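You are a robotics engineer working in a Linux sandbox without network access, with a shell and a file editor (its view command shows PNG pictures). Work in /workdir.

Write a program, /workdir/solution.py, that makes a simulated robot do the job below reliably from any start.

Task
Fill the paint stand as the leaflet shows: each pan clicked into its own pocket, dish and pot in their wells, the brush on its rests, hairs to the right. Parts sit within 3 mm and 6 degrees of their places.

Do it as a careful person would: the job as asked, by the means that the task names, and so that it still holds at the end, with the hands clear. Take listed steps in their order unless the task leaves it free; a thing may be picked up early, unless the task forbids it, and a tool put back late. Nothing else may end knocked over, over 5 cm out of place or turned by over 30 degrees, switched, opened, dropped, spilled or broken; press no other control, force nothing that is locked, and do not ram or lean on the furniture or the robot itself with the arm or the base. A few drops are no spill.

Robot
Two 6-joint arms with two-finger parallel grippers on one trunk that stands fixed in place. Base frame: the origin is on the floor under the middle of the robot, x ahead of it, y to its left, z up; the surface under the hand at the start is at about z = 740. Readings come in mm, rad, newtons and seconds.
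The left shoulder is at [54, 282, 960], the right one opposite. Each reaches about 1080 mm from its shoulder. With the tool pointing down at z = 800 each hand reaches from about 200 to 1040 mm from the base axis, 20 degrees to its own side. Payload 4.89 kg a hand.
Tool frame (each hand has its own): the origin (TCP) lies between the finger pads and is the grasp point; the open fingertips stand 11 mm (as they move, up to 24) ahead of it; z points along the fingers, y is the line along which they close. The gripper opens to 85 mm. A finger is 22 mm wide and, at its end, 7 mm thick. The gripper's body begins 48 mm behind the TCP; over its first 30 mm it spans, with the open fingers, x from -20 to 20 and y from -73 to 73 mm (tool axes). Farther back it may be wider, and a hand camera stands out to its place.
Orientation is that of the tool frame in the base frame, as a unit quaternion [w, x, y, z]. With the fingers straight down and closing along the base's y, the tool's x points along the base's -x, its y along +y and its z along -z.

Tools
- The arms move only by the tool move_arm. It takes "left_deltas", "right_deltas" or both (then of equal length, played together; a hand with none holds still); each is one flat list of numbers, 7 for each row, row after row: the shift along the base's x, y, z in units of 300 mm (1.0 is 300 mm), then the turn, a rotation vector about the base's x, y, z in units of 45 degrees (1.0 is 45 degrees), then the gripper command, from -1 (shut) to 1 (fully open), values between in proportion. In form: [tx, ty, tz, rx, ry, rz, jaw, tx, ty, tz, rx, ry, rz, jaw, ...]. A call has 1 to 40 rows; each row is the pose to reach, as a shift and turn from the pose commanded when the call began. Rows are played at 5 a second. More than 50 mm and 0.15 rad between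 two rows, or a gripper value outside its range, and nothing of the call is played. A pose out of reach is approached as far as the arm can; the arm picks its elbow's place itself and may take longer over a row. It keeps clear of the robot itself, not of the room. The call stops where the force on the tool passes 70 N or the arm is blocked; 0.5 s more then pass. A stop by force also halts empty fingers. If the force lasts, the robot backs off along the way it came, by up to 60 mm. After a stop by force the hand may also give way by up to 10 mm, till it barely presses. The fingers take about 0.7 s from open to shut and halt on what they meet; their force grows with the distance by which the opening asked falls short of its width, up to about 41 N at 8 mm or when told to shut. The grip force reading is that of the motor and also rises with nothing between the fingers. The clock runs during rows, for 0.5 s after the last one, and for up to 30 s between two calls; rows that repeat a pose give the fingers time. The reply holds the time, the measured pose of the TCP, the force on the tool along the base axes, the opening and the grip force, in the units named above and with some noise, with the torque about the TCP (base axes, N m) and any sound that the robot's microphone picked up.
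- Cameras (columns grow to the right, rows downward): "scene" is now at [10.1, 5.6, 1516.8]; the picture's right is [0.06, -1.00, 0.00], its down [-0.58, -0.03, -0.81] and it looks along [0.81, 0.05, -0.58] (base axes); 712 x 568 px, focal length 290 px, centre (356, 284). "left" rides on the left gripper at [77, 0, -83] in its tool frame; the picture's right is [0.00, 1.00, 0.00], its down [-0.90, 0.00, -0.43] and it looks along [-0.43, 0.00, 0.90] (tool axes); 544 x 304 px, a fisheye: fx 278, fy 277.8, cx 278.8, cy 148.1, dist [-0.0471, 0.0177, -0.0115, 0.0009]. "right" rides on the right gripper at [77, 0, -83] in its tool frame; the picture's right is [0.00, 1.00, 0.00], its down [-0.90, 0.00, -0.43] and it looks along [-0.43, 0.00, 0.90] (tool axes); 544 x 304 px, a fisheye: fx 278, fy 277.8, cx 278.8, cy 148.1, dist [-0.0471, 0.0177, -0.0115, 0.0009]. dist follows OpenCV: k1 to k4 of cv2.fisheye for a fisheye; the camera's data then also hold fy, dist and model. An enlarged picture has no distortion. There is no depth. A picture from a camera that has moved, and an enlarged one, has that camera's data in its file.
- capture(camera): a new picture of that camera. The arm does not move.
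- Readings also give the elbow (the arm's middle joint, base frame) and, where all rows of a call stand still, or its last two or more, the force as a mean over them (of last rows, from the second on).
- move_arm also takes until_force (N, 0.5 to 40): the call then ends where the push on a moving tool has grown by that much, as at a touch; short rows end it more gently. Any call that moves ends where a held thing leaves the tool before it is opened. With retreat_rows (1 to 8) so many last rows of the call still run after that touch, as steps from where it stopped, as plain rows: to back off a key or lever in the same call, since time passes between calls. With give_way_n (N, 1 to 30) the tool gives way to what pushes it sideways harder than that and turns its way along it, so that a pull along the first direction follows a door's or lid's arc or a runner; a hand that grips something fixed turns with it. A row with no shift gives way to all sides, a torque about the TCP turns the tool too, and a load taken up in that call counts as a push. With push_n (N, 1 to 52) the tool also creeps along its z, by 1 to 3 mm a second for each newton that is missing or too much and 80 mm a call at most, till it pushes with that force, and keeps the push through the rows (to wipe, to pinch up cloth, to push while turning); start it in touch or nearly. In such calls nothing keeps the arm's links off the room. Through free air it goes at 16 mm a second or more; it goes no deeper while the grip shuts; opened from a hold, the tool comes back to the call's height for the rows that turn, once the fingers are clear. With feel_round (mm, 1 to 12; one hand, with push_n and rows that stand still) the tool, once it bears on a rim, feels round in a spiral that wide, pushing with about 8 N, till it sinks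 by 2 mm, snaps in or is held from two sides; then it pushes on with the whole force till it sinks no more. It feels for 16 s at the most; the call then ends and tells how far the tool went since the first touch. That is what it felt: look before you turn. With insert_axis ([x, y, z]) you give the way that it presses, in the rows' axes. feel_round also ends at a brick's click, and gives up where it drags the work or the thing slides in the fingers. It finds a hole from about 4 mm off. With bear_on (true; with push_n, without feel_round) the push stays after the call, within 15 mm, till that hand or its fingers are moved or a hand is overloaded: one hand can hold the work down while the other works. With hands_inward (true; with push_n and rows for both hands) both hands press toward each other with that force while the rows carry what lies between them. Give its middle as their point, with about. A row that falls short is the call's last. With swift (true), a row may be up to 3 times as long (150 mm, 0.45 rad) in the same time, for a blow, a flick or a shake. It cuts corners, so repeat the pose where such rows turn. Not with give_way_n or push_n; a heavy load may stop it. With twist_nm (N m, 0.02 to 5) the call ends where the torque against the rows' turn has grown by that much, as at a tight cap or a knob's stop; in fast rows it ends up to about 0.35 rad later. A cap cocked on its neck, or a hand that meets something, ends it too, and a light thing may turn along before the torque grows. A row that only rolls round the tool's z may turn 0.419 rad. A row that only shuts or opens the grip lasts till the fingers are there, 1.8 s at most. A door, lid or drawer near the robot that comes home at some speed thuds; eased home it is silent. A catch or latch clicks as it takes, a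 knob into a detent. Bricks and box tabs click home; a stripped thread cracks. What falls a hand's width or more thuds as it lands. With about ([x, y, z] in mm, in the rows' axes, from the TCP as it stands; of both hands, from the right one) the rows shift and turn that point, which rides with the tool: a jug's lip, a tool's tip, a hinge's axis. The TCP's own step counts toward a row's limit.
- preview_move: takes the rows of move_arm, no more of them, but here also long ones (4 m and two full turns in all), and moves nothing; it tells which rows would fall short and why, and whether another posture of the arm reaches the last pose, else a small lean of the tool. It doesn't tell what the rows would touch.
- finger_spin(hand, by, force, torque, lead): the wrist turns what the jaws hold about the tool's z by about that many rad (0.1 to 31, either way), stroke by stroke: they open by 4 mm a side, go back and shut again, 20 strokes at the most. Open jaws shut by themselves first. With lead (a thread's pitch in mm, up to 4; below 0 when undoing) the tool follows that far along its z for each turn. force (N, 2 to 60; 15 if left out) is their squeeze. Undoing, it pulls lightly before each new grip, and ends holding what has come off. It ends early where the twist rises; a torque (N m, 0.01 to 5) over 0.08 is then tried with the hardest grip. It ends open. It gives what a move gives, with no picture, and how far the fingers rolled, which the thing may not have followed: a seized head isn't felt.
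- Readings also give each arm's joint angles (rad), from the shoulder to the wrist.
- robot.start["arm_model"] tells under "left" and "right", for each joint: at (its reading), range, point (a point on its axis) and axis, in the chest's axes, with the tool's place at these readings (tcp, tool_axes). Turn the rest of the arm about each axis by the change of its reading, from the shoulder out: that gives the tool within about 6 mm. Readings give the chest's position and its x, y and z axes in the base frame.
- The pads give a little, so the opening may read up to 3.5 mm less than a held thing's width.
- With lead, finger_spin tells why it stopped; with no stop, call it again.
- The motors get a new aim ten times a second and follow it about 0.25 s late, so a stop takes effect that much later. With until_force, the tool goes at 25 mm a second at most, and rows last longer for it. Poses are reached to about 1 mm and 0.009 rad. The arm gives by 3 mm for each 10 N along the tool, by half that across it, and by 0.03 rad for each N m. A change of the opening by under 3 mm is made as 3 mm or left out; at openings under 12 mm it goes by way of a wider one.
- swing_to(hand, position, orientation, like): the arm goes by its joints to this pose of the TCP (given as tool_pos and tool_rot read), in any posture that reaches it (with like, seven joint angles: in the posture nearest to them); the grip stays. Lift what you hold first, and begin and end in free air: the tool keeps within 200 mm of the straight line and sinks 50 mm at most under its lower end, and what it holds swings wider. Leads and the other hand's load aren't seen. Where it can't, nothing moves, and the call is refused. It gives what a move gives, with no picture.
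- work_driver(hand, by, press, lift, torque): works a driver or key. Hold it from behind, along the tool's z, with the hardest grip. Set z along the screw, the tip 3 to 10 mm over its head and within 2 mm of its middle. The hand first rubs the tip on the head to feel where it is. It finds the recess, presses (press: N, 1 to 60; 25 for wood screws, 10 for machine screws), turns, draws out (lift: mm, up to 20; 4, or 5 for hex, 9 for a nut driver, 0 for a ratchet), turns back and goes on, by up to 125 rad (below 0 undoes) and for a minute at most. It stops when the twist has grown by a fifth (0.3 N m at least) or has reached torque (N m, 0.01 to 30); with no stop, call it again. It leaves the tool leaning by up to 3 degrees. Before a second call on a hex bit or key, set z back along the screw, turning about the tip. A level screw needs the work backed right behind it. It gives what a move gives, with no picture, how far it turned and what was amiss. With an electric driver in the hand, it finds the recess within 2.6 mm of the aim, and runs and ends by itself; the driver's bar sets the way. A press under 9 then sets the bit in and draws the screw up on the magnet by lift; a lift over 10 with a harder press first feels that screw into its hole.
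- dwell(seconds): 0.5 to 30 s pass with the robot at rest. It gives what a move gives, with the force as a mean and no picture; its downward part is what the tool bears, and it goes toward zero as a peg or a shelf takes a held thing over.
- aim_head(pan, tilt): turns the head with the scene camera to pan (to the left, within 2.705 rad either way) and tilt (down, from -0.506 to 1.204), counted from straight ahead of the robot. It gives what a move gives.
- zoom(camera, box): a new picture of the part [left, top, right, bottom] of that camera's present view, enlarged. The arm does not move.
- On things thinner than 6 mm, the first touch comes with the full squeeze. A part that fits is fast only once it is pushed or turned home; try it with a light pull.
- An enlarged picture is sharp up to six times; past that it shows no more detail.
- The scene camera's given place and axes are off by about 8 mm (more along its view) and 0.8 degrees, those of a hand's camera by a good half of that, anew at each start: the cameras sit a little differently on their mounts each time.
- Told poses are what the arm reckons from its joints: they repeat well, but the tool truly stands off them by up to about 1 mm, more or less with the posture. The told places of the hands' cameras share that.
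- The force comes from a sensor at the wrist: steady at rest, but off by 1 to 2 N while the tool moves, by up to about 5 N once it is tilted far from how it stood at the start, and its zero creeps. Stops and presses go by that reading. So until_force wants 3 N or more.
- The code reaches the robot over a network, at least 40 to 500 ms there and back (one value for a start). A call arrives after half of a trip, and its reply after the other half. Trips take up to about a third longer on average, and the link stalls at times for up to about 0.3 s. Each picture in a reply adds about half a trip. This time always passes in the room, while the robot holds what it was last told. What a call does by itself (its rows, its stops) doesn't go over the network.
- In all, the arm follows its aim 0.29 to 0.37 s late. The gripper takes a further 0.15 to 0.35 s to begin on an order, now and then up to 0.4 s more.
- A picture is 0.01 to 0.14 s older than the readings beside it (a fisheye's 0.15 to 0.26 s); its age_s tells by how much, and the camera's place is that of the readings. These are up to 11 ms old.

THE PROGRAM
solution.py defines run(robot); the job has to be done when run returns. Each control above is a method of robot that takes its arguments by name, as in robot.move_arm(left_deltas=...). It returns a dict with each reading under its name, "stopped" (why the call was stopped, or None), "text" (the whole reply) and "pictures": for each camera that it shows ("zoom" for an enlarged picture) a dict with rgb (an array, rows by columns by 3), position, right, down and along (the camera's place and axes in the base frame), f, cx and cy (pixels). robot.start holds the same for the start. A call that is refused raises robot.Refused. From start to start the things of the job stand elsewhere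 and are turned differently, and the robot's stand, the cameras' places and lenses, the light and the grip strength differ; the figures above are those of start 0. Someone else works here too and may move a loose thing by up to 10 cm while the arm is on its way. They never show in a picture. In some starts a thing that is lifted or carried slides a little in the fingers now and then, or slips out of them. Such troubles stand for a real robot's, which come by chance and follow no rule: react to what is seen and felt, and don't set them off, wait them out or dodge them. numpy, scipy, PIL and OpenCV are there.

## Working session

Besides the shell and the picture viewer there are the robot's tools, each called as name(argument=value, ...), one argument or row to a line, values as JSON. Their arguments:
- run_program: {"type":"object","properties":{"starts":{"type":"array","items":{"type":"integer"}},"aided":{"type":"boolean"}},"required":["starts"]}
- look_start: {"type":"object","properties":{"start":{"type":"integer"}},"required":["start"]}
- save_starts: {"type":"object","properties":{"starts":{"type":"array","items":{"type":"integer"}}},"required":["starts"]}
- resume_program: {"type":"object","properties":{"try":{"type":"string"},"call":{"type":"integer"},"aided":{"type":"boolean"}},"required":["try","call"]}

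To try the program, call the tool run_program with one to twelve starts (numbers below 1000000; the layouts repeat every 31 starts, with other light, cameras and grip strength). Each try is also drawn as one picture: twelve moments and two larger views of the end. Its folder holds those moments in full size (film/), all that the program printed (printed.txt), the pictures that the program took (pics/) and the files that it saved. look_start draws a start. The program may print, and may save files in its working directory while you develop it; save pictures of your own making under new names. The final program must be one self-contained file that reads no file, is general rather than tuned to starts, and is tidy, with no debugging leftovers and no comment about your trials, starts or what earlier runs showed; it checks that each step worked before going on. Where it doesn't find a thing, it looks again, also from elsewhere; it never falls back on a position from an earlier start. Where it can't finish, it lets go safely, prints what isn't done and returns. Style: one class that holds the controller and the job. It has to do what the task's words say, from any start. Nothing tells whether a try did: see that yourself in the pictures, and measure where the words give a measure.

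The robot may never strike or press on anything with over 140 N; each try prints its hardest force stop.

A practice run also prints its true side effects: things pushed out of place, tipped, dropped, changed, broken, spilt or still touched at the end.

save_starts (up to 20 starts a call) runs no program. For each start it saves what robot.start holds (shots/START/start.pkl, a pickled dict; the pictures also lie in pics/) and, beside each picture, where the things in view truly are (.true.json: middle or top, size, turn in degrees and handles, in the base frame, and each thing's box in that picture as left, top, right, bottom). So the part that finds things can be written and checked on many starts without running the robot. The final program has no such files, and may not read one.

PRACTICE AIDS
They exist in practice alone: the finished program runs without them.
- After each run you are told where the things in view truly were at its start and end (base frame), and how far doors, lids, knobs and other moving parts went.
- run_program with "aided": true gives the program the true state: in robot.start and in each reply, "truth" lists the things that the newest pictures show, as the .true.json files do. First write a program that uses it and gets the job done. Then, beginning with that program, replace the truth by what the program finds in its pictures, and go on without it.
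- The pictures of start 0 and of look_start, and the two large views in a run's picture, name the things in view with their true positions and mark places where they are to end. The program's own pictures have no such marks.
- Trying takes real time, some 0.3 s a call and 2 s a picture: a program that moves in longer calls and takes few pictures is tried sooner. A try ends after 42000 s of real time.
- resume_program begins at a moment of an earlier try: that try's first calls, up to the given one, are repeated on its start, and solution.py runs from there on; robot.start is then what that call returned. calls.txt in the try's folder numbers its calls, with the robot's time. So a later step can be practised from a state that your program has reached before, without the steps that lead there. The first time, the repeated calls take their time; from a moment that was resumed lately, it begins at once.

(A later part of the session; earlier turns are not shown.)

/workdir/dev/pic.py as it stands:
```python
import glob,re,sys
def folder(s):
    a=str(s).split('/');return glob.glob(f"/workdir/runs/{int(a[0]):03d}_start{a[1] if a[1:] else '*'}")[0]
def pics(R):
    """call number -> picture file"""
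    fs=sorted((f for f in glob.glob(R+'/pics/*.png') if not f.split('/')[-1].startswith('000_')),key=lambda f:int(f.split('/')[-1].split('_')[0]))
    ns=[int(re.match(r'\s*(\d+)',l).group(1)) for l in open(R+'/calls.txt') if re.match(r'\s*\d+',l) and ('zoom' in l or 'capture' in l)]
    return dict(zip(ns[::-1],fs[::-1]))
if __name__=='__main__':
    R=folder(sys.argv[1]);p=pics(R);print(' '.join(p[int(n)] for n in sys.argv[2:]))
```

```bash
cd /workdir && wc dev/p2.py && head -c 29000 dev/p2.py
```

```text
  757  4120 38183 dev/p2.py


def camera_pose(picture):
    axes = np.c_[picture["right"], picture["down"], picture["along"]]
    return frame(picture["position"], Rotation.from_matrix(axes).as_rotvec())


def levelled(pose):
    return flat(*pose[:3, 3], yaw_of(pose))


def drift(a, b):
    """How far the stand's corners are apart between two of its poses."""
    return norm(apply(a, STAND_BODY) - apply(b, STAND_BODY)).max()


def mismatch(name, a, b):
    """How far two poses of a part are apart: the shift of its top, and the least turn."""
    part = PARTS[name]
    top = (0, 0, part.body[:, 2].max())
    turn = (tilt_of(inverse(a) @ b) if name == "pot" else
            min(norm(offset(a @ flat(yaw=turn), b)[3:]) for turn in part.turns))
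    return apply(b, top) - apply(a, top), turn


class PaintStandJob:
    """The robot's controller and the job. A step that fails raises RuntimeError."""

    def __init__(self, robot):
        self.robot = robot
        self.readings = dict(robot.start)
        self.aim = {hand: self.tool(hand)[:3, 3] for hand in SIDES}
        self.opening = {hand: 85 for hand in SIDES}
        self.shoulder = {hand: np.add(robot.start["chest position"],
                                      robot.start["arm_model"][hand]["point"][0]
                                      @ np.array(robot.start["chest axes"])) for hand in SIDES}
        self.lenses = dict(robot.start["pictures"])
        self.brackets = {hand: inverse(self.tool(hand)) @ camera_pose(self.lenses[hand])
                         for hand in SIDES}
        self.mounts = {}        # how each calibrated camera sits, against its given place
        self.table = 740.0
        self.bare = None        # map of the bare table, the stand counted as bare
        self.stand = None
        self.home = None        # where the stand stood before it was drawn near
        self.seen = {}          # last known poses of the loose parts
        self.done = []
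        self.held = None        # pose of the held part in the tool frame
        self.holding = None
        self.current = None     # the part that is being worked on
        self.clicked = set()
        self.mishaps = 0

    # ------------------------------------------------------------ moving

    def call(self, control, **arguments):
        reply = getattr(self.robot, control)(**arguments)
        self.readings.update(reply)
        if any(sound in str(reply.get("heard")) for sound in ("snap", "click")):
            self.clicked.add(self.current)
        return reply

    def tool(self, hand):
        w, x, y, z = self.readings[f"{hand}_tool_rot"]
        return frame(self.readings[f"{hand}_tool_pos"], Rotation.from_quat((x, y, z, w)).as_rotvec())

    def distance(self, hand, points):
        return norm(points[..., :2] - self.shoulder[hand][:2])

    def posture(self, hand, pose):
        """The arm's heading and stretch, and the wrist's roll, for a tool pose."""
        wrist = apply(pose, (0, 0, -HAND_LENGTH)) - self.shoulder[hand]
        heading = (np.arctan2(wrist[1], wrist[0])
                   + SIDES[hand] * np.arcsin(min(1, WRIST_OFFSET / norm(wrist[:2]))))
        across = np.array([-np.sin(heading), np.cos(heading), 0])
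        joint = wrist - (wrist @ across) * across - WRIST_LINK * unit(np.cross(pose[:3, 2], across))
        return SimpleNamespace(heading=heading, stretch=norm(joint),
                               roll=wrap(yaw_of(pose @ DOWN) - heading))

    def coordinates(self, hand, pose):
        """A tool pose as place, lean and a yaw that stays within the wrist's range."""
        posture = self.posture(hand, pose)
        yaw = posture.heading + posture.roll
        return np.r_[offset(np.eye(4), pose @ DOWN @ flat(yaw=-yaw)), yaw]

    def move(self, hand, goal=None, opening=None, step=40, settle=2, **options):
        """Move straight to a pose, step mm a row. Tells whether the move was stopped."""
        if opening is not None:
            self.opening[hand] = min(opening, 85)
        start = self.tool(hand)
        start[:3, 3] = self.aim[hand]
        first = self.coordinates(hand, start)
        way = 0 * first if goal is None else self.coordinates(hand, goal) - first
        count = int(max(norm(way[:3]) / step, (norm(way[3:6]) + abs(way[6])) / 0.13)) + 1
        shares = np.r_[np.arange(1, count + 1) / count, np.ones(settle)]
        poses = [frame(c[:3], c[3:6]) @ flat(yaw=c[6]) @ DOWN for c in first + np.outer(shares, way)]
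        for k in range(0, len(poses), 22):
            rows = [np.r_[(pose[:3, 3] - start[:3, 3]) / 300,
                          start[:3, :3] @ offset(start, pose)[3:] / (np.pi / 4),
                          self.opening[hand] / 42.5 - 1] for pose in poses[k:k + 22]]
            reply = self.call("move_arm", **{f"{hand}_deltas": np.ravel(rows).tolist()}, **options)
            if reply["stopped"]:
                self.aim[hand] = self.tool(hand)[:3, 3]
                return True
            start = poses[k:k + 22][-1]
        # Rows count from the commanded pose, which the readings show only within their play.
        error = self.tool(hand)[:3, 3] - start[:3, 3]
        self.aim[hand] = start[:3, 3] + error * (1 if norm(error) > 1.2 else 0.25 * way.any())
        return False

    def go(self, hand, goal, opening=None, step=40):
        """Move through free air and make sure of arriving."""
        for _ in range(3):
            stopped = self.move(hand, goal, opening, step)
            self.check_hold(hand, stopped)
            if stopped:
                raise RuntimeError(f"the {hand} hand was stopped: {self.readings['stopped']}")
            if norm(self.tool(hand)[:3, 3] - goal[:3, 3]) <= 1.2:
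                return
        if norm(self.tool(hand)[:3, 3] - goal[:3, 3]) > 5:
            raise RuntimeError(f"the {hand} hand does not reach")

    def rise(self, hand, tips):
        """Lift the hand until its fingertips are so high above the table."""
        lack = self.table + tips + tip_length(0) - self.tool(hand)[2, 3]
        if lack > 2:
            self.go(hand, self.within_reach(hand, raised(self.tool(hand), lack)))

    def within_reach(self, hand, pose):
        """The pose, drawn toward the arm as far as its reach demands."""
        inward = unit(self.shoulder[hand][:2] - pose[:2, 3])
        return flat(*inward * max(0, self.posture(hand, pose).stretch - LONGEST_STRETCH)) @ pose

    def travel(self, hand, goal, opening):
        """Take the empty hand to a pose, above everything on the way."""
        step = offset(self.tool(hand), goal)
        if norm(step[:2]) > 25 or norm(step[3:]) > 0.3:
            self.rise(hand, TRAVEL)
            lack = self.table + TRAVEL + tip_length(0) - goal[2, 3]
            if lack > 5:
                self.go(hand, self.within_reach(hand, raised(goal, lack)), opening)
        self.go(hand, goal, opening)

    def park(self, hand):
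        """Take a hand out of the other's way and out of the head's view."""
        goal = flat(480, 430 * SIDES[hand], self.table + 230) @ DOWN
        if norm(self.tool(hand)[:3, 3] - goal[:3, 3]) > 10:
            self.rise(hand, 130)
            self.go(hand, goal, step=25 if self.holding else 45)

    def lower(self, hand, goal):
        """Go down gently to a pose or a touch. Tells whether the hand was stopped."""
        return self.move(hand, goal, step=2, settle=1, until_force=5)

    def set_fingers(self, hand, opening):
        self.move(hand, opening=opening, settle=5)
        return self.readings[f"{hand}_grip_width"]

    def check_hold(self, hand, stopped=False):
        name = self.holding
        if name is None or PARTS[name].hand != hand:
            return
        width = self.set_fingers(hand, 0) if stopped else self.readings[f"{hand}_grip_width"]
        if width < 4:
            self.holding = None
            lost = self.tool(hand) @ self.held
            self.seen[name] = flat(*lost[:2, 3], self.table + 5, yaw_of(lost))
            raise RuntimeError("it slipped out of the fingers")

    # ------------------------------------------------------------ looking

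    def look(self, camera, middle, radius):
        """An enlarged, calibrated view of what lies within radius of a point."""
        lens = self.lenses[camera]
        place = camera_pose(lens) if camera == "scene" else self.tool(camera) @ self.brackets[camera]
        mount = self.mounts.get(camera, np.eye(4))
        local = apply(inverse(place @ mount), middle)
        if camera == "scene":
            aside, half = local[:2] / local[2], radius / local[2] * np.array([1, 0.75])
        else:
            aside = unit(local[:2]) * np.arctan2(norm(local[:2]), local[2])
            half = np.arctan(radius / norm(local))
        size = np.array(lens["rgb"].shape[1::-1])
        pixel = np.clip(aside * lens["f"] + (lens["cx"], lens["cy"]), 25, size - 25)
        half = np.minimum(half * lens["f"], np.minimum(pixel, size - pixel))
        if camera != "scene":
            half[1] = min(half[1], 25)      # its enlargements are square anyway
        corners = np.r_[pixel - half, pixel + half].round().astype(int).tolist()
        picture = self.call("zoom", camera=camera, box=corners)["pictures"]["zoom"]
        return SimpleNamespace(
            rgb=cv2.GaussianBlur(np.asarray(picture["rgb"], np.float32), (0, 0), 0.6),
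            camera=camera, pose=camera_pose(picture) @ mount, f=picture["f"],
            centre=np.array([picture["cx"], picture["cy"]]) - 0.5, greys={})

    def fingers(self):
        """Convex bodies that cover both grippers."""
        bodies = [apply(self.tool(hand), PALM) for hand in SIDES]
        for hand, side in product(SIDES, (-1, 1)):
            slices = apply(self.tool(hand), finger_slices(self.readings[f"{hand}_grip_width"], side))
            bodies += [np.vstack(pair) for pair in zip(slices, slices[1:])]
        return bodies

    def parts(self, stand=None):
        """The poses of all parts whose places are known."""
        stand = self.stand if stand is None else stand
        poses = {**self.seen, **{name: stand @ PARTS[name].seat for name in self.done}}
        if self.holding:
            poses[self.holding] = self.tool(PARTS[self.holding].hand) @ self.held
        return poses

    def stand_in(self, view, anywhere=True):
        """The stand's pose in a view, or None."""
        spread = ((15, 15, 10, 0.015, 0.015, 0.05) if view.camera not in self.mounts else
                  (15, 15, 0.05, 0.0005, 0.0005, 0.05) if view.camera == "scene" else
                  (15, 15, 0.3, 0.002, 0.002, 0.05))
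        hidden = self.fingers() + [apply(pose, 1.06 * PARTS[name].body)
                                   for name, pose in self.parts().items() if name not in self.done]

        def match(guess, need):
            return fit(view, "stand", guess, spread, 5, hidden + [apply(guess, rest) for rest in RESTS],
                       filled=self.done, need=need)

        level = self.table + STAND_HEIGHT
        if self.stand is not None:
            pose, score = match(flat(*self.stand[:2, 3], level, yaw_of(self.stand)), 6)
            if score > 0.72:
                return pose
        if not anywhere:
            return None
        pose, score = max((match(guess, 30) for guess in stand_guesses(view, level, self.done)),
                          key=lambda result: result[1])
        return pose if score > 0.72 else None

    def find_stand(self):
        """Find the stand with the head camera, the hands out of its view."""
        for hand in SIDES:
            self.park(hand)
        for y, radius in ((0, 330), (200, 300), (-200, 300), (0, 520)):
            pose = self.stand_in(self.look("scene", (780, y, self.table), radius))
            if pose is not None:
                self.stand = pose
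                return
        raise RuntimeError("the stand is not to be seen")

    def measure_stand(self, hand, point):
        """Measure the stand with a hand camera. Tells whether it is where it was thought to be."""
        before = self.stand
        pose = self.stand_in(self.look(hand, point, 95), anywhere=False)
        if pose is None:
            pose = self.stand_in(self.look(hand, point, 220))
        if pose is None:
            place = self.tool(hand)
            self.rise(hand, 150)
            pose = self.stand_in(self.look(hand, (point + before[:3, 3]) / 2, 260))
            if pose is None:
                self.find_stand()
                return False
            if drift(before, pose) < 8:
                self.go(hand, place, step=22)
        self.stand = pose
        return drift(before, pose) < 8

    def survey(self):
        """Map the table and find the loose parts with the head camera."""
        self.find_stand()
        views = [self.look("scene", (x, y, self.table), radius) for x, y, radius in
                 ((800, 330, 250), (800, 0, 250), (800, -330, 250), (620, 300, 380), (620, -300, 380))]
        self.bare = bare_table(views, self.table, levelled(self.stand))
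        for view in reversed(views):
            self.note_parts(view, PARTS)

    def note_parts(self, view, names, floor=None):
        """Note where the view shows loose parts of the named kinds. Gives their names."""
        found = {}
        for name in {"pan" if name in PAINTS else name: name for name in names}.values():
            level = self.table + (19 if name == "brush" else 4) if floor is None else floor
            found.update(find_parts(view, name, level, self.fingers()))
        found = {name: pose for name, pose in found.items() if name not in self.done
                 and -8 < pose[2, 3] - self.table < 50 and 350 < pose[0, 3] < 1060}
        self.seen.update(found)
        return list(found)

    def search(self, name):
        """Find a part anew: with the head, then with the hand from place to place."""
        self.survey()
        hand = PARTS[name].hand
        for x, y in ((820, 280), (650, 280), (650, 0), (800, 0), (800, 480), (650, -220)):
            if name in self.seen:
                return
            above = flat(x, y * SIDES[hand], self.table + 200) @ DOWN
            self.travel(hand, self.within_reach(hand, above), 85)
            self.note_parts(self.look(hand, (x + 20, y * SIDES[hand], self.table), 170), [name])
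        if name not in self.seen:
            raise RuntimeError("it is not to be seen")

    # ------------------------------------------------------------ calibrating

    def feel_table(self, hand):
        """Touch a bare spot of the table to learn its height."""
        cost = norm(GRID - (600, 200 * SIDES[hand])) - 10 * np.minimum(free_room(self.bare), 80)
        spot = flat(*GRID[np.unravel_index(cost.argmin(), cost.shape)],
                    self.table + tip_length(15)) @ DOWN
        self.travel(hand, raised(spot, 22), 15)
        if not self.lower(hand, raised(spot, -30)):
            raise RuntimeError("the table is not to be felt")
        self.table = self.tool(hand)[2, 3] - tip_length(15)

    def calibrate_hand(self, hand):
        """Find how the hand's camera sits, from views of the stand from several sides."""
        stations = ((-1.7, 0), (0, -60), (0, 60), (1.7, 0))
        for _ in range(3):
            sights = []
            for roll, aside in stations:
                above = self.within_reach(hand, flat(*self.stand[:2, 3], self.table + 230) @ DOWN)
                yaw = self.posture(hand, above).heading + roll
                above = flat(*above[:2, 3], self.table + 170, yaw) @ DOWN @ flat(0, aside)
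                self.travel(hand, self.within_reach(hand, above), 85)
                view = self.look(hand, self.stand[:3, 3], 170)
                pose = self.stand_in(view)
                if pose is not None:
                    self.stand = pose
                    sights.append((view.pose, inverse(view.pose) @ pose))

            def gaps(x):
                stand = apply(flat(x[6], x[7], self.table + STAND_HEIGHT, x[8]), STAND_BODY)
                return np.r_[np.ravel([apply(camera @ frame(x[:3], x[3:6]) @ sight, STAND_BODY) - stand
                                       for camera, sight in sights]), x[:3] / 10, x[3:6] / 0.02]

            if len(sights) == len(stations):
                best = least_squares(gaps, np.r_[np.zeros(6), self.stand[:2, 3], yaw_of(self.stand)])
                if np.abs(best.fun).max() < 3:
                    self.mounts[hand] = frame(best.x[:3], best.x[3:6])
                    self.stand = flat(*best.x[6:8], self.table + STAND_HEIGHT, best.x[8])
                    return
            self.find_stand()
        raise RuntimeError(f"the {hand} camera's views of the stand do not agree")

    def calibrate(self):
        self.call("aim_head", pan=0.0, tilt=0.78)
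        self.lenses["scene"] = self.call("capture", camera="scene")["pictures"]["scene"]
        self.survey()
        self.feel_table("left")
        for hand in SIDES:
            self.calibrate_hand(hand)
            self.park(hand)
        known = self.stand
        self.find_stand()
        head = camera_pose(self.lenses["scene"])
        self.mounts["scene"] = inverse(head) @ known @ inverse(self.stand) @ head
        self.stand = known
        self.seen.clear()

    # ------------------------------------------------------------ choosing grips

    def leaned(self, hand, tips, width):
        """The tool pose that puts the fingertips at a place, leaning about the line
        along which they close if the arm needs that to reach; and that lean."""
        for lean in sorted(np.radians(np.arange(-36, 37, 3)), key=abs):
            pose = (raised(tips, 11 * abs(np.sin(lean))) @ frame(turn=(0, lean, 0))
                    @ flat(z=tip_length(width)) @ DOWN)
            if self.posture(hand, raised(pose, 20)).stretch <= LONGEST_STRETCH:
                return pose, abs(lean)
        return pose, np.inf

    def clearance(self, tool, opening, but=None):
        """The least distance of the open fingers from the parts, all but one."""
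        points = apply(tool, np.vstack(finger_slices(opening, -1) + finger_slices(opening, 1)))
        return min([box_distance(points, pose, PARTS[name].body).min()
                    for name, pose in self.parts().items() if name != but], default=99)

    def plan_grip(self, name, spurned):
        """The best grip on a part. Only a proper one will do to put it in;
        any other serves to move it to where it can be gripped properly."""
        part, pose = PARTS[name], self.seen[name]
        top = part.body[:, 2].max()
        base = flat(*apply(pose, (0, 0, top)) - (0, 0, top), yaw_of(pose))
        ways = [(turn, part.width, slide, tips, 0) for turn, slide, tips in
                product(part.turns if name == "pot" else (0, np.pi), part.slides, part.tips)]
        if name in PAINTS:
            ways += [(k * np.pi / 2, (30, 19)[k % 2], slide * (1, 1.7)[k % 2], tips, 8 + tips)
                     for k, slide, tips in product(range(4), (0, 5, -5, 9, -9), (4, 10))]
        room = free_room(self.bare)
        grips = []
        for turn, width, slide, tips, cost in ways:
            hold = base @ (flat(slide, 0, tips, turn) if width == part.width
                           else flat(yaw=turn) @ flat(slide, 0, tips))
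            tool, lean = self.leaned(part.hand, hold, width)
            opening = width + (6 if name in PAINTS else 11)
            gap = self.clearance(tool, opening, name)
            if name != "brush" and hold[2, 3] < self.table + TRAY_RIM - 1:
                ends = np.vstack([finger_slices(opening, side)[0] for side in (-1, 1)])
                gap = min(gap, np.abs(map_value(room, apply(tool, ends)) + 4).min() - 4)
            rolls = [abs(self.posture(part.hand, tool).roll),
                     abs(self.posture(part.hand, self.seat_for(name, inverse(tool) @ base)
                                      @ inverse(base) @ tool).roll)]
            proper = cost == 0 and lean == 0 and tilt_of(pose) < 0.12
            cost += (0.1 * abs(slide - part.slides[0]) + 0.2 * abs(tips - part.tips[0]) + 40 * lean
                     + 12 * max(0, 1.5 - gap) + max(rolls) + 200 * max(0, max(rolls) - 2.7)
                     + 25 * sum(norm(offset(tool, other)[:3]) < 3
                                and abs(tool[:3, 1] @ other[:3, 1]) > 0.95 for other in spurned))
            grips.append(SimpleNamespace(tool=tool, width=width, opening=opening, proper=proper, cost=cost))
        best = min(grips, key=lambda grip: grip.cost)
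        if np.isinf(best.cost):
            raise RuntimeError("it lies out of reach")
        return best

    def seat_for(self, name, held):
        """The part's place in the stand, of its like turns the easiest for the wrist."""
        part = PARTS[name]
        return min((self.stand @ part.seat @ flat(yaw=turn) for turn in part.turns),
                   key=lambda seat: abs(self.posture(part.hand, seat @ inverse(held)).roll))

    # ------------------------------------------------------------ handling a part

    def sight(self, name, spurned):
        """Hover over a part until it is seen where it was expected. Gives the grip for it."""
        part = PARTS[name]
        size = norm(part.body[:, :2]).max()
        for _ in range(5):
            if name not in self.seen:
                self.search(name)
            grip = self.plan_grip(name, spurned)
            expected = self.seen.pop(name)
            above = raised(grip.tool, max(45, self.table + TRAVEL + 20 - grip.tool[2, 3]))
            self.travel(part.hand, self.within_reach(part.hand, above), grip.opening)
            for radius in (size + 40, 170):
                view = self.look(part.hand, expected[:3, 3], radius)
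                if name in self.note_parts(view, [name], expected[2, 3]):
                    shift, turn = mismatch(name, expected, self.seen[name])
                    if norm(shift) < 12 and turn < 0.25:
                        return self.plan_grip(name, spurned)
                    break
        raise RuntimeError("it is not where it was seen")

    def pick(self, name, grip):
        """Take hold of a part, after a last look from just above it."""
        part, pose = PARTS[name], self.seen[name]
        hand = part.hand
        depth = apply(pose, part.body)[:, 2].max() - (grip.tool[2, 3] - tip_length(grip.width))
        self.travel(hand, raised(grip.tool, depth + 8), grip.opening)
        fresh = self.measure_part(name, pose)
        if fresh is None:
            raise RuntimeError("it is gone")
        self.seen[name] = fresh
        shift, turn = mismatch(name, pose, fresh)
        if norm(shift[:2]) > 3.5 or turn > 0.1:
            raise RuntimeError("it has moved")
        tool = flat(*shift) @ grip.tool
        if self.lower(hand, tool):
            if self.tool(hand)[2, 3] - tool[2, 3] > depth - 3:
                raise RuntimeError("the fingers met something")
            self.move(hand, raised(self.tool(hand), 1))
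        if abs(self.set_fingers(hand, 0) - grip.width) > 4:
            self.set_fingers(hand, grip.opening)
            raise RuntimeError("the fingers missed it")
        self.holding, self.held = name, inverse(self.tool(hand)) @ fresh
        self.held[1, 3] = 0

    def measure_part(self, name, pose):
        """The exact pose of a part that is close before the hand's camera, or None."""
        part = PARTS[name]
        view = self.look(part.hand, apply(pose, (0, 0, part.body[:, 2].max())),
                         1.15 * norm(part.body[:, :2]).max() + 8)
        held_by = self.tool(part.hand) if name == self.holding else None
        fresh, score = fit(view, name, pose, spread_of(view, name, pose), 3, held_by=held_by)
        if score < 0.75:
            fresh = find_parts(view, name, pose[2, 3]).get(name)
        if fresh is None:
            return None
        rise = mismatch(name, pose, fresh)[0][2]
        if name == self.holding and abs(rise) < 0.8:
            # The height in the hand is known better than one picture tells it.
            way = apply(fresh, (0, 0, part.body[:, 2].max())) - view.pose[:3, 3]
            fresh = flat(*-way * rise / way[2]) @ fresh
        return min((fresh @ flat(yaw=turn) for turn in part.turns),
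                   key=lambda like: norm(offset(pose, like)[3:]))

    def carry(self, name, target):
        """Carry the held part to a pose, no higher than what lies on the way demands."""
        part = PARTS[name]
        start = self.tool(part.hand) @ self.held
        stations = [target]
        if norm(target[:2, 3] - start[:2, 3]) > 6 or abs(wrap(yaw_of(target) - yaw_of(start))) > 0.15:
            way = np.linspace(start[:3, 3], target[:3, 3], 40)
            things = [(self.stand, body) for body in [STAND_BODY] + RESTS]
            things += [(pose, PARTS[other].body) for other, pose in self.parts().items() if other != name]
            height = self.table + (TRAY_RIM if name in PAINTS else TRAY_RESTS)
            for pose, body in things:
                way[:, 2] = apply(pose, body)[:, 2].max()
                if box_distance(way, pose, body).min() < norm(part.body[:, :2]).max() + 30:
                    height = max(height, way[0, 2])
            height += 8 - part.body[:, 2].min()
            stations = [raised(start, max(0, height - start[2, 3])),
                        raised(target, max(0, height - target[2, 3])), target]
        for station in stations:
            self.go(part.hand, self.within_reach(part.hand, station @ inverse(self.held)), step=22)

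    def release(self, name):
        hand = PARTS[name].hand
        self.seen[name] = self.tool(hand) @ self.held
        self.holding = None
        self.set_fingers(hand, self.readings[f"{hand}_grip_width"] + 7)
        self.go(hand, self.within_reach(hand, raised(self.tool(hand), 30)), step=12)

    def set_aside(self, name):
        """Put the held part down at the nearest place with room all round it."""
        part = PARTS[name]
        pose = self.tool(part.hand) @ self.held
        cells = grid_at(self.table + 10)
        room = free_room(self.bare)
        away = norm(GRID - pose[:2, 3])
        if name in PAINTS:
            room = np.where(away < 90, np.abs(room + 4) - 4, room)      # in its tray will do, too
        room = np.minimum(room, box_distance(cells, self.stand, STAND_BODY))
        for other, place in self.parts().items():
            if other != name:
                room = np.minimum(room, box_distance(cells, place, PARTS[other].body))
        cost = (away + 30 * np.maximum(0, norm(part.body[:, :2]).max() + 14 - room)
                + 30 * np.maximum(0, self.distance(part.hand, GRID) - FAR_REACH + 10))
        cell = np.unravel_index(cost.argmin(), cost.shape)
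        target = flat(*GRID[cell], self.table - part.body[:, 2].min(), yaw_of(pose))
        self.carry(name, raised(target, 10))
        self.check_hold(part.hand, self.lower(part.hand, raised(target, -6) @ inverse(self.held)))
        self.release(name)

    def insert(self, name):
        """Line the held part up over its place by sight, lower it in and let go."""
        part = PARTS[name]
        hand = part.hand
        seat = inverse(self.stand) @ self.seat_for(name, self.held)
        for _ in range(4):
            if self.distance(hand, (self.stand @ seat)[:3, 3]) > FAR_REACH + 10:
                break
            self.carry(name, raised(self.stand @ seat, 19))
            self.clicked.discard(name)
            if not self.measure_stand(hand, (self.stand @ seat)[:3, 3]):
                continue
            pose = self.measure_part(name, self.tool(hand) @ self.held)
            if pose is None:
                self.check_hold(hand, True)
                break
            self.check_hold(hand)
            self.held = inverse(self.tool(hand)) @ pose
            if tilt_of(DOWN @ self.held) > 0.2:
                break
            shift, turn = mismatch(name, pose, self.stand @ seat)
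            if norm(shift[:2]) < 4 and turn < 0.06 and self.sink(name, self.stand @ seat):
                self.release(name)
                return
        self.set_aside(name)
        raise RuntimeError("it could not be lined up with its place")

    def sink(self, name, seat):
        """Lower the held part, feeling for the hole if it meets its edge. Tells whether it went in."""
        hand = PARTS[name].hand
        goal = seat @ inverse(self.held)
        self.go(hand, raised(goal, WELL_DEPTH + 5))
        stopped = self.lower(hand, raised(goal, -5))
        self.check_hold(hand)
        if name != "brush" and 2.7 < self.tool(hand)[2, 3] - goal[2, 3] < WELL_DEPTH + 2:
            self.move(hand, settle=5, push_n=10, feel_round=3)
            self.check_hold(hand)
        return stopped and self.tool(hand)[2, 3] - goal[2, 3] <= 2.7

    def sits(self, name):
        """Whether a part just seen from above is in its place."""
        part = PARTS[name]
        if not self.lies_on_stand(name):
            return False
        self.measure_stand(part.hand, self.seen[name][:3, 3])
        shift,
```

```bash
cd /workdir && tail -c +28700 dev/p2.py; cat dev/hook.py; cat dev/rp.py dev/vt.py dev/t7.py dev/sm.sh dev/lg.py
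```

```text
.tool(hand)[2, 3] - goal[2, 3] <= 2.7

    def sits(self, name):
        """Whether a part just seen from above is in its place."""
        part = PARTS[name]
        if not self.lies_on_stand(name):
            return False
        self.measure_stand(part.hand, self.seen[name][:3, 3])
        shift, turn = mismatch(name, self.stand @ part.seat, self.seen[name])
        if name == "brush":
            return norm(shift[:2]) < 1.8 and turn < 0.03
        return norm(shift[:2]) < 2 and shift[2] < (3 if name in PAINTS else 1.8) and turn < 0.09

    def lies_on_stand(self, name):
        return name in self.seen and box_distance(self.seen[name][:3, 3], self.stand, STAND_BODY) < 20

    def click(self, name):
        """Press on a pan that sits in its pocket until it is heard to snap home."""
        hand, opening = PARTS[name].hand, 14
        press = inverse(self.stand) @ raised(self.seat_for(name, DOWN), 13 + tip_length(opening)) @ DOWN
        self.travel(hand, raised(self.stand @ press, 9), opening)
        if not self.measure_stand(hand, self.seen[name][:3, 3]):
            raise RuntimeError("the stand has moved")
        tool = self.stand @ press
        if self.lower(hand, raised(tool, -4)) and self.tool(hand)[2, 3] - tool[2, 3] < 4:
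            for force in (30, 40, 50):
                if name not in self.clicked:
                    self.move(hand, settle=7, push_n=force, give_way_n=3)
        self.go(hand, raised(self.tool(hand), 30), step=10)
        if name not in self.clicked:
            raise RuntimeError("it did not click")

    def fit_part(self, name):
        """Get one part into its place, trying again after a mishap."""
        hand = PARTS[name].hand
        self.current, spurned, failures = name, [], 0
        for attempt in range(14):
            try:
                if failures == 2:
                    failures = 0
                    self.survey()
                if attempt > 1 or not self.lies_on_stand(name):
                    self.draw_stand_near()
                self.park("left" if hand == "right" else "right")
                grip = self.sight(name, spurned)
                if self.sits(name):
                    if name in PAINTS and name not in self.clicked:
                        self.click(name)
                    self.done.append(name)
                    del self.seen[name]
                    return
                spurned.append(grip.tool)
                self.pick(name, grip)
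                spurned.pop()
                if grip.proper:
                    self.insert(name)
                else:
                    self.set_aside(name)
            except (RuntimeError, self.robot.Refused) as trouble:
                failures += 1
                self.recover(f"{name}: {trouble}")

    def recover(self, trouble):
        print(trouble)
        for hand in SIDES:
            self.let_go(hand)
        self.mishaps += 1
        if self.mishaps > 30:
            raise RuntimeError("too much has gone wrong")

    def let_go(self, hand):
        """Put down what the hand holds and lift it clear, as far as that can be done."""
        for step in (lambda: self.holding and self.set_aside(self.holding),
                     lambda: self.holding and self.release(self.holding),
                     lambda: self.rise(hand, TRAVEL)):
            try:
                step()
            except (RuntimeError, self.robot.Refused) as trouble:
                print(f"while letting go: {trouble}")

    # ------------------------------------------------------------ moving the stand

    def crowding(self, shifts):
        """For each straight shift of the stand, by how much it would come too near other things."""
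        room = free_room(self.bare)
        outline = apply(self.stand, rectangle_edges(0, 0, 250, 144, 0, 14, False, corner=0)[:, 0])
        way = shifts[:, None, None] * np.linspace(0, 1, 16)[:, None, None]
        gaps = map_value(room, outline[:, :2] + way).min(2)
        return np.maximum(0, min(15, gaps[0, 0]) - gaps).max(1)

    def slide_stand(self, goal):
        """Pinch the stand and slide it over the table to a pose, or as near as an arm reaches."""
        holds = []
        for hand, (place, width, name), turn in product(SIDES, STAND_HOLDS, (0, np.pi)):
            tool, lean = self.leaned(hand, self.stand @ place @ flat(yaw=turn), width)
            if (name is None or name in self.done) and self.clearance(tool, width + 8, name) > 1:
                hold = inverse(self.stand) @ tool
                ends = [self.posture(hand, stand @ hold) for stand in (self.stand, goal)]
                cost = (300 * lean + max(0, ends[1].stretch - LONGEST_STRETCH) + 0.1 * norm(place[:2, 3])
                        + 0.1 * max(end.stretch for end in ends) + max(abs(end.roll) for end in ends))
                holds.append((cost, hand, hold, width))
        cost, hand, hold, width = min(holds, key=lambda option: option[0])
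        if np.isinf(cost):
            raise RuntimeError("the stand is out of reach")
        self.travel(hand, self.within_reach(hand, raised(self.stand @ hold, 65)), width + 8)
        for height in (65, 14):
            self.go(hand, self.within_reach(hand, raised(self.stand @ hold, height)))
            if not self.measure_stand(hand, apply(self.stand, (*hold[:2, 3], 0))):
                raise RuntimeError("the stand has moved")
        self.lower(hand, self.stand @ hold)
        try:
            if abs(self.set_fingers(hand, 0) - width) > 4:
                raise RuntimeError("the fingers missed the stand")
            start = self.tool(hand)
            slide = flat(*goal[:2, 3], self.stand[2, 3], yaw_of(goal)) @ inverse(levelled(self.stand))
            self.move(hand, self.within_reach(hand, slide @ start), step=5, until_force=15)
            self.stand = self.tool(hand) @ inverse(start) @ self.stand
        finally:
            self.set_fingers(hand, width + 8)
            self.go(hand, self.within_reach(hand, raised(self.tool(hand), 20)), step=10)
            self.rise(hand, TRAVEL)
        self.survey()

    def draw_stand_near(self):
        """Slide the stand to where the arms reach all places that are still to be filled."""
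        def farthest(shifts):
            return np.max([self.distance(part.hand, (self.stand @ part.seat)[:2, 3] + shifts)
                           for name, part in PARTS.items() if name not in self.done], 0)

        for _ in range(3):
            if farthest(np.zeros(2)) <= FAR_REACH:
                return
            self.survey()
            if self.home is None:
                self.home = self.stand
            shifts = box(np.arange(-350, 1, 10), np.arange(-160, 161, 10), (0,))[:, :2]
            cost = (np.maximum(0, farthest(shifts) - EASY_REACH) + 0.1 * norm(shifts)
                    + 5 * np.maximum(0, farthest(shifts) - FAR_REACH + 10) + 8 * self.crowding(shifts))
            self.slide_stand(flat(*shifts[cost.argmin()]) @ self.stand)
        if farthest(np.zeros(2)) > FAR_REACH:
            raise RuntimeError("the stand could not be drawn within reach")

    def put_stand_back(self):
        for _ in range(3):
            try:
                self.survey()
                if self.home is None or norm(self.home[:2, 3] - self.stand[:2, 3]) < 35:
                    return
                aside = box(np.arange(-32, 33, 4), np.arange(-32, 33, 4), (0,))[:, :2]
                cost = norm(aside) + 3 * self.crowding(self.home[:2, 3] - self.stand[:2, 3] + aside)
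                self.slide_stand(flat(*aside[cost.argmin()]) @ self.home)
            except (RuntimeError, self.robot.Refused) as trouble:
                self.recover(f"putting the stand back: {trouble}")

    # ------------------------------------------------------------ the job

    def review(self):
        """Look the stand over with the head camera; what is in doubt no longer counts as done."""
        view = self.look("scene", self.stand[:3, 3], 190)
        stand = self.stand_in(view)
        if stand is not None:
            self.stand = stand
        poses = self.parts()
        for name in list(self.done):
            hidden = [apply(poses[other], PARTS[other].body) for other in ("dish", "pot", "brush")
                      if other in poses and other != name
                      and norm(poses[other][:2, 3]) < norm(poses[name][:2, 3]) + 40]
            pose, score = fit(view, name, poses[name], spread_of(view, name, poses[name]), 3, hidden)
            shift, turn = mismatch(name, poses[name], pose)
            if score < 0.6 or norm(shift) > 2.2 or turn > 0.08:
                self.done.remove(name)
                self.seen[name] = poses[name]

    def run(self):
        try:
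            self.calibrate()
            self.survey()
            for rounds_left in (2, 1, 0):
                for name in PARTS:
                    if name not in self.done:
                        self.fit_part(name)
                self.put_stand_back()
                if rounds_left:
                    self.review()
                if len(self.done) == len(PARTS):
                    break
        except (RuntimeError, self.robot.Refused) as trouble:
            print(f"Stopping: {trouble}")
            for hand in SIDES:
                self.let_go(hand)
        missing = [name for name in PARTS if name not in self.done]
        print("Not done: " + ", ".join(missing) if missing else "The stand is filled.")


def run(robot):
    PaintStandJob(robot).run()


# ---- dev logging
np.set_printoptions(precision=2,suppress=True,linewidth=200)
def _d(P): return 'None' if P is None else f"{P[:3,3]} y{np.degrees(yaw_of(P)):.1f} t{np.degrees(tilt_of(P)):.1f}"
def _s(x):
    if isinstance(x,np.ndarray) and x.shape==(4,4): return _d(x if x[2,2]>0 else x@DOWN)
    if isinstance(x,SimpleNamespace): return 'view' if hasattr(x,'rgb') else ' '.join(f'{k}={_s(v)}' for k,v in vars(x).items())
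    if isinstance(x,float): return f'{x:.2f}'
    if isinstance(x,list) and x and not isinstance(x[0],str): return f'[{len(x)}]'
    return str(x)
_J=PaintStandJob; _st=SimpleNamespace(n=0,depth=0,job=None,snap={},maxn=700,troubles=0,maxt=6)
import pickle,copy
def _wrap(name):
    f=getattr(_J,name)
    def g(self,*a,**k):
        if name in('fit_part','put_stand_back','sight','insert','slide_stand','review'):
            _st.snap[(_st.n,name)]={k:v if k=='bare' else copy.deepcopy(v) for k,v in vars(self).items() if k not in('robot','readings','lenses')}
        print('.'*_st.depth+f"> {name}({', '.join(map(_s,a))}) #{_st.n} t{self.readings['t']}"); _st.depth+=1
        try: r=f(self,*a,**k)
        finally: _st.depth-=1
        x=''
        if name in('calibrate_hand',): x=f"mount {offset(np.eye(4),self.mounts[a[0]])*[1,1,1,1e3,1e3,1e3]} table {self.table:.2f}"
        if name=='calibrate': x=f"mount {offset(np.eye(4),self.mounts['scene'])*[1,1,1,1e3,1e3,1e3]}"
        if name in('calibrate_hand','measure_stand','find_stand'): x+=' stand '+_d(self.stand)
        if name=='survey':
            x='; '.join(f"{n.split()[0]} {P[:3,3].round()} {np.degrees(yaw_of(P)):.0f}" for n,P in self.seen.items()); cv2.imwrite(f'bare{_st.n:03d}.png',self.bare[::-1,::-1].astype(np.uint8)*255)
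        if name=='sight': x=' seen '+_d(self.seen[a[0]])
        if name=='sits' and a[0] in self.seen:
            m=mismatch(a[0],self.stand@PARTS[a[0]].seat,self.seen[a[0]]);x=f'SITS {a[0]} {m[0]@self.stand[:3,:3]} {np.degrees(m[1]):.1f}' if norm(m[0])<30 else ''
        if name=='sink': x=f' SINK {a[0]} {offset(a[1]@inverse(self.held),self.tool(PARTS[a[0]].hand))[:3]}'
        if name=='measure_part' and r is not None: x=f' delta {offset(a[1],r)*[1,1,1,57.3,57.3,57.3]}'
        if r is not None or x: print('.'*_st.depth+f"< {name} {_s(r) if r is not None else ''} {x}")
        return r
    setattr(_J,name,g)
for _n in 'calibrate calibrate_hand survey search find_stand measure_stand measure_part sight pick insert sink sits click fit_part set_aside slide_stand put_stand_back release review right_up'.split():
    if hasattr(_J,_n): _wrap(_n)
_call=_J.call
def _c(self,control,**k):
    if _st.n>_st.maxn: raise SystemError('dev: too many calls')
    r=_call(self,control,**k); _st.n+=1
    if control=='move_arm':
        h='left' if 'left_deltas' in k else 'right'
        ex={a[:24]:str(b)[:60] for a,b in r.items() if a not in self.robot.start and 'allow' not in a and 'mean' not in a and 'by as much' not in str(b)}
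        if len(k)>1 or ex or r['stopped']: print('.'*_st.depth+f"  #{_st.n} {h}",{a:b for a,b in k.items() if 'deltas' not in a},r[h+'_tool_pos'],'F',r[h+'_contact_force'],'w',r[h+'_grip_width'],'STOP' if r['stopped'] else '',ex or '')
    elif 'heard' in r: print('heard in',control,r['heard'])
    return r
_J.call=_c
_look=_J.look; _looks={}
def _lk(self,camera,middle,radius):
    import sys
    v=_look(self,camera,middle,radius); fr=sys._getframe(1)
    _looks[_st.n]=dict(by=fr.f_code.co_name,name=fr.f_locals.get('name'),guess=fr.f_locals.get('pose'),camera=camera,pose=v.pose,f=v.f,centre=v.centre,
        state=copy.deepcopy({k:x for k,x in vars(self).items() if k not in('robot','readings','lenses','bare')}),readings={k:x for k,x in self.readings.items() if k[:4] in('left','righ')})
    return v
_J.look=_lk
_rc=_J.recover
def _l(self,t):
    print('TROUBLE',f'#{_st.n}',end=' ');_st.troubles+=1
    if _st.troubles>_st.maxt: raise SystemError(t+' dev: too many troubles')
    return _rc(self,t)
_J.recover=_l
_cal=_J.calibrate
def _cl(self):
    _cal(self); v=_look(self,'scene',(1120,self.stand[1,3],870),260); cv2.imwrite('leaflet.png',v.rgb[...,::-1])
_J.calibrate=_cl
_fit=fit
def fit(view,name,*a,**k):
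    r=_fit(view,name,*a,**k)
    import sys
    by=sys._getframe(1).f_code.co_name
    if name=='stand' and r[1]<.85 and (k['need']==6 and _st.n>40 or r[1]>.65) or by=='measure_part' and r[1]<.85: print(f'   {name} score {r[1]:.2f} #{_st.n}')
    if by=='review': m=mismatch(name,a[0],r[0]); print(f'REVIEW {name} s{r[1]:.2f} {m[0]} {np.degrees(m[1]):.1f}')
    return r
def run(robot):
    try: PaintStandJob(robot).run()
    except SystemError as e: print(e)
    except Exception:
        import traceback; print(traceback.format_exc()[-1500:]); raise
    finally: pickle.dump(_looks,open('looks.pkl','wb')); pickle.dump(_st.snap,open('state.pkl','wb'))
    print(' '*2500)
"""offline replay of logged looks"""
import glob,pickle,time,warnings,cv2,numpy as np
warnings.simplefilter('ignore')
exec(open('/workdir/dev/p1.py').read()+open('/workdir/dev/p2.py').read())
_s=open('/workdir/dev/vt.py').read().replace('from p1 import *','').replace('    import p1\n','');exec(_s)
from pic import pics,folder
def looks(run,by=None,name=None):
    R=folder(run);P=pics(R)
    for n,L in pickle.load(open(R+'/looks.pkl','rb')).items():
        if (by is None or L['by'] in by) and (name is None or name in (L['name'] or '')) and n in P:
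            L=SimpleNamespace(**L);L.n=n;L.file=P[n];L.start=int(R.split('start')[-1])
            J=PaintStandJob.__new__(PaintStandJob);J.__dict__.update(L.state);J.readings=L.readings;L.job=J
            L.view=SimpleNamespace(rgb=cv2.GaussianBlur(cv2.imread(P[n])[...,::-1].astype(np.float32),(0,0),.6),camera=L.camera,pose=L.pose,greys={},f=L.f,centre=L.centre)
            J.look=lambda *a,v=L.view:v
            yield L
def side_gaps(v,name,P,e,reach=1.0):
    """in-plane position of the found edges along their bright direction"""
    pixel=norm(P[:3,3]-v.pose[:3,3])/v.f
    ways,shown,found=trace(v,highlight(v,name),P,e,reach,pixel)
    eye=apply(inverse(P),v.pose[:3,3]);w=ways@P[:3,:3];pts=eye+w*((e[:,0,2]-eye[2])/w[:,2])[:,None]
    g=((pts-e[:,0])*e[:,1]).sum(1);g[~found]=np.nan;return g,pts
import json,time,pickle,glob
from p1 import *
from tr import truth
np.set_printoptions(precision=2,suppress=True,linewidth=170)
def mk(p,mount=np.eye(4)):
    P=np.eye(4);P[:3,:3]=Rotation.from_matrix(np.c_[p['right'],p['down'],p['along']]).as_matrix();P[:3,3]=p['position']
    return SimpleNamespace(rgb=cv2.GaussianBlur(p['rgb'].astype(np.float32),(0,0),.6),pose=P@mount,greys={},f=p['f'],centre=np.array([p['cx'],p['cy']])-.5)
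def load(f,mount=np.eye(4)):
    p=json.load(open(f[:-4]+'.json'));p['rgb']=cv2.imread(f)[...,::-1];return mk(p,mount)
def d(P): return f"{P[:3,3]} yaw {np.degrees(yaw_of(P)):.1f} tilt {np.degrees(tilt_of(P)):.1f}"
def overlay(v,name,P,size=500,pad=15):
    e=edges_of(name,apply(inverse(P),v.pose[:3,3]));u=project(v,apply(P,e[:,0]));c=(u.max(0)+u.min(0))/2;k=size/((u.max(0)-u.min(0)).max()+2*pad)
    A=np.array([[k,0,size/2-k*c[0]],[0,k,size/2-k*c[1]]]);im=cv2.warpAffine(v.rgb,A,(size,size),flags=cv2.INTER_CUBIC).clip(0,255).astype(np.uint8)
    for q in u*k+A[:,2]: cv2.circle(im,(int(round(q[0])),int(round(q[1]))),1,(0,255,0),-1)
    return im[...,::-1]
def sheet(ims,cols,f='a.png'):
    ims=list(ims)+[ims[0]*0]*(-len(ims)%cols);cv2.imwrite(f,np.vstack([np.hstack(ims[i:i+cols]) for i in range(0,len(ims),cols)]))
def show(v,name,P,hidden=(),size=400,pad=25,gamma=.7):
    """edges coloured by state: green matched, red shown but unmatched, blue hidden"""
    import p1
    e=edges_of(name,apply(inverse(P),v.pose[:3,3]));u=project(v,apply(P,e[:,0]))
    pixel=norm(P[:3,3]-v.pose[:3,3])/v.f;fin=max(.9,3*pixel)
    ways,shown,found=trace(v,without(v,highlight(v,name),hidden),P,e,fin,pixel)
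    nr=unit(np.cross(ways@P[:3,:3],e[:,2]));gaps=((e[:,0]-apply(inverse(P),v.pose[:3,3]))*nr).sum(1)
    uu=u.clip(0,v.rgb.shape[1]);c=(uu.max(0)+uu.min(0))/2;k=size/((uu.max(0)-uu.min(0)).max()+2*pad)
    A=np.array([[k,0,size/2-k*c[0]],[0,k,size/2-k*c[1]]]);im=(255*(cv2.warpAffine(v.rgb,A,(size,size),flags=cv2.INTER_CUBIC).clip(0,255)/255)**gamma).astype(np.uint8)
    for q,s,m in zip(u*k+A[:,2],shown,found&(abs(gaps)<fin/2)):
        if abs(q).max()<5000: cv2.circle(im,(int(round(q[0])),int(round(q[1]))),1 if m else 2,(0,255,0) if m else (255,0,0) if s else (0,120,255),-1)
    return im[...,::-1].copy()
from rp import *
import sys
ims=[]
for a in sys.argv[1:]:
    run,ns=a.split(':');ns=list(map(int,ns.split(',')))
    for L in looks(run):
        if L.n not in ns: continue
        J=L.job;v=L.view
        if L.by in('measure_stand','find_stand','review','calibrate_hand'):
            g=levelled(J.stand);hid=J.fingers()+[apply(g,r) for r in RESTS]+[apply(p,PARTS[n].body*1.08) for n,p in J.parts(g).items()]
            P,s=fit(v,'stand',g,(15,15,10,.015,.015,.05),5,hid);im=show(v,'stand',P,hid)
        elif L.by=='measure_part':
            P,s=fit(v,L.name,L.guess,spread_of(v,L.name,L.guess),3);im=show(v,L.name,P,pad=80)
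        else: s=0;im=cv2.resize(v.rgb[...,::-1].astype(np.uint8),(400,400),interpolation=cv2.INTER_AREA)
        cv2.putText(im,f'{run} {L.n} {s:.2f}',(3,15),0,.5,(0,255,255));ims.append(im)
sheet(ims,min(4,len(ims)))
#!/bin/bash
# summary of runs
for R in $(ls -dv /workdir/runs/$(printf %03d $1)_start${2:-*}); do echo "== $(basename $R)"
python3 - $R <<'P'
import sys,re
t=open(sys.argv[1]+'/printed.txt').read()
print('clicks',re.findall(r"'push_n': (\d+).*'snap'",t),'feel',t.count('feel_round'),'aside',re.findall(r'> set_aside\((\w+).*?(#\d+)',t),'search',re.findall(r'> search\((\w+).*?(#\d+)',t),'slides',t.count('> slide_stand'))
for l in t.splitlines():
    if re.search(r'^(TROUBLE|Not done|The stand|Stopping|while|dev:|Trace|\w*Error)|False SITS|score|sink False',l) or ('heard' in l and 'snap' not in l): print(' ',l.strip()[:170])
r=re.findall(r'REVIEW (\w+).* s([\d.]+) \[(.*)\] ([\d.]+)',t)
print('  review',' '.join(f"{n[:3]}:{s}/{sum(float(x)**2 for x in v.split())**.5:.1f}/{a}" for n,s,v,a in r if float(s)<.85 or sum(float(x)**2 for x in v.split())>1.5 or float(a)>2.5),'n',len(r))
P
done
"""lg.py run/start from to : compact log between call numbers"""
import sys,re
from pic import folder
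n=0
for l in open(folder(sys.argv[1])+'/printed.txt'):
    m=re.search(r'#(\d+)',l)
    if m: n=int(m.group(1))
    if int(sys.argv[2])<=n<=int(sys.argv[3]) and l.strip() and not re.search(r'> (measure|sits|find_stand|sink)|sits False *$|REVIEW',l):
        l=re.sub(r' +',' ',l.rstrip()).replace("{'until_force': 5}",'u5');l=re.sub(r'(> pick\(\w+).*\)',r'\1)',l)
        print(l[:400 if '< survey' in l else 150]+(f' #{n+1}' if '< measure' in l else ''))
```

```bash
cd /workdir/dev && python3 lg.py 15/10 0 130
```

```text
> calibrate() #0 t0.0
.> survey() #2 t1.2
..< find_stand stand [814.62 40.61 772.18] y20.7 t0.5
.< survey dish [ 889. -208. 744.] 16; pot [ 915. -307. 744.] 158; brush [ 788. -281. 759.] -79; orange [802. 374. 744.] 166; red [966. 305. 744.] 180; yellow [860. 261. 744.] -99; green [851. 379. 744.] -122; purple [803. 331. 744.] -105; brown [924. 330. 744.] 171; blue [929. 237. 744.] 161; pink [813. 290. 744.] 103
. #13 left u5 [600.0, 199.7, 764.1] F [0.3, -0.2, 1.6] w 15.1 STOP
.> calibrate_hand(left) #13 t18.6
 stand score 0.66 #16
.< calibrate_hand mount [ 1.78 0.4 5.23 -5.41 -4.82 -2.5 ] table 740.20 stand [806.89 36.53 757.2 ] y20.4 t0.0
.> calibrate_hand(right) #23 t40.7
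.< calibrate_hand mount [ 3.28 3.41 5.64 4.36 -6.75 -0.18] table 740.20 stand [807.77 35.65 757.2 ] y20.3 t0.0
 stand score 0.74 #33
.< find_stand stand [790.06 31.45 772.6 ] y20.8 t0.9
< calibrate mount [-20.33 -11.97 22.77 -9.72 15.06 -1.98]
[ WARN:0@50.871] global loadsave.cpp:1063 imwrite_ Unsupported depth image for selected encoder is fallbacked to CV_8U.
> survey() #34 t61.1
 stand score 0.75 #35
.< find_stand stand [807.7 35.68 757.2 ] y20.3 t0.0
< survey dish [ 887. -201. 744.] 15; pot [ 913. -298. 744.] 158; brush [ 791. -272. 759.] -79; orange [802. 368. 744.] 166; red [960. 299. 744.] 180; yellow [858. 258. 744.] -100; green [849. 373. 744.] -123; purple [803. 327. 744.] -106; brown [920. 325. 744.] 171; blue [925. 234. 744.] 161; pink [813. 287. 744.] 103
> fit_part(yellow pan) #40 t61.1
.> survey() #40 t61.1
 stand score 0.76 #41
..< find_stand stand [807.7 35.69 757.2 ] y20.3 t0.0
.< survey dish [ 887. -201. 744.] 15; pot [ 913. -298. 744.] 158; brush [ 791. -272. 759.] -78; orange [802. 368. 744.] 166; red [960. 299. 744.] 180; yellow [858. 258. 744.] -100; green [849. 373. 744.] -123; purple [803. 327. 744.] -106; brown [920. 324. 744.] 171; blue [925. 234. 744.] 161; pink [813. 287. 744.] 103
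.> slide_stand([697.7 -54.31 757.2 ] y20.3 t0.0) #46 t61.1
..< measure_stand True stand [806.84 36.39 756.85] y20.4 t0.0 #49
..< measure_stand True stand [807.08 36.35 757.02] y20.4 t0.0 #51
.. #52 left u5 [680.4, 35.3, 777.2] F [0.1, 0.3, 0.7] w 19.2
.. #54 left {'until_force': 15} [597.2, -33.0, 777.5] F [1.1, 1.6, 0.7] w 11.3
.. #55 left {'until_force': 15} [571.2, -54.7, 776.9] F [0.2, 2.2, -0.2] w 11.3
..> survey() #58 t94.6
 stand score 0.75 #61
...< find_stand stand [697.87 -54.23 757.21] y20.2 t0.0
..< survey dish [ 887. -201. 744.] 15; pot [ 913. -298. 744.] 160; brush [ 791. -272. 759.] -79; orange [802. 368. 744.] 166; red [960. 299. 744.] 180; yellow [858. 258. 744.] -100; green [849. 373. 744.] -123; purple [803. 327. 744.] -106; brown [920. 325. 744.] 171; blue [925. 234. 744.] 161; pink [813. 287. 744.] 103
.> sight(yellow pan, []) #66 t100.0
.< sight tool=[834.67 251.09 772.28] y80.4 t0.0 width=30 opening=36 proper=True cost=1.45 seen [834.68 251.04 743.88] y-99.6 t0.2
.> pick(yellow) #70 t109.7
..< measure_part [834.57 251.29 743.99] y-99.5 t0.2 delta [-0.23 -0.15 0.11 -0.16 0.37 0.04] #72
.. #73 left u5 [834.9, 251.2, 773.0] F [0.1, -0.2, 0.7] w 35.5
.> insert(yellow pan) #74 t117.4
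..< measure_stand True stand [696.85 -53.9 757.1 ] y20.3 t0.0 #78
..< measure_part [585.17 -49.23 770.79] y-159.9 t0.6 delta [ 0.63 -0.44 0. 0. 0.41 -0.17] #79
... #81 left u5 [584.8, -49.2, 782.3] F [0.2, -0.2, 0.9] w 30.0 STOP
..< sink True SINK yellow pan [ 0.39 0.73 -1. ]
..> release(yellow pan) #81 t129.6
.> sight(yellow pan, []) #83 t134.0
.< sight tool=[583.46 -49.25 781.64] y20.3 t0.0 width=30 opening=36 proper=True cost=0.89 seen [583.37 -49.2 753.24] y-159.7 t0.5
..< measure_stand True stand [695.88 -53.67 757.03] y20.2 t0.0 #86
.< sits True SITS yellow pan [-0. -0.07 1.15] 0.4
.> click(yellow pan) #86 t135.6
..< measure_stand True stand [695.78 -53.53 757.02] y20.3 t0.1 #88
.. #89 left u5 [583.9, -49.8, 790.5] F [0.4, 0.3, 0.7] w 13.7 STOP
.. #90 left {'push_n': 30, 'give_way_n': 3} [584.3, -49.6, 790.0] F [-1.9, 0.7, 28.6] w 13.9
.. #91 left {'push_n': 40, 'give_way_n': 3} [584.0, -49.9, 789.0] F [-1.7, 1.8, 40.2] w 14.4 {'heard': 'snap'}
> fit_part(orange pan) #93 t149.5
.> sight(orange pan, []) #93 t149.5
.< sight tool=[785.65 358.18 771.24] y-14.3 t0.0 width=30 opening=36 proper=False cost=13.96 seen [776.82 360.44 743.84] y165.7 t0.5
.> pick(orange) #98 t156.7
..< measure_part [778.25 360.45 744. ] y165.7 t0.1 delta [-1.38 -0.36 0.18 0.02 0.53 0.02] #100
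.. #101 left u5 [786.9, 358.4, 771.6] F [-0.1, 0.2, 0.0] w 35.5
.> set_aside(orange pan) #102 t164.7
.. #108 left u5 [739.3, 372.0, 780.7] F [-0.2, 0.7, 1.1] w 30.0 STOP
..> release(orange pan) #109 t176.3
.> sight(orange pan, []) #111 t180.6
..> search(orange pan) #114 t182.1
...> survey() #114 t182.1
 stand score 0.66 #117
....< find_stand stand [720.35 -44.91 757.19] y20.1 t0.1
...< survey dish [ 887. -201. 744.] 15; pot [ 913. -298. 744.] 157; brush [ 791. -272. 759.] -78; red [960. 299. 744.] 180; green [849. 373. 744.] -123; purple [803. 327. 744.] -106; brown [920. 325. 744.] 171; blue [925. 234. 744.] 161; pink [813. 287. 744.] 102; orange [728. 383. 744.] -163
..> search(orange pan) #125 t195.9
...> survey() #125 t195.9
....< find_stand stand [720.35 -44.9 757.19] y20.1 t0.1
...< survey dish [ 887. -201. 744.] 15; pot [ 913. -298. 744.] 159; brush [ 791. -272. 759.] -79; red [960. 299. 744.] 180; green [849. 373. 744.] -123; purple [803. 327. 744.] -106; brown [920. 325. 744.] 171; blue [925. 234. 744.] 161; pink [813. 287. 744.] 102; orange [728. 383. 744.] -163
```

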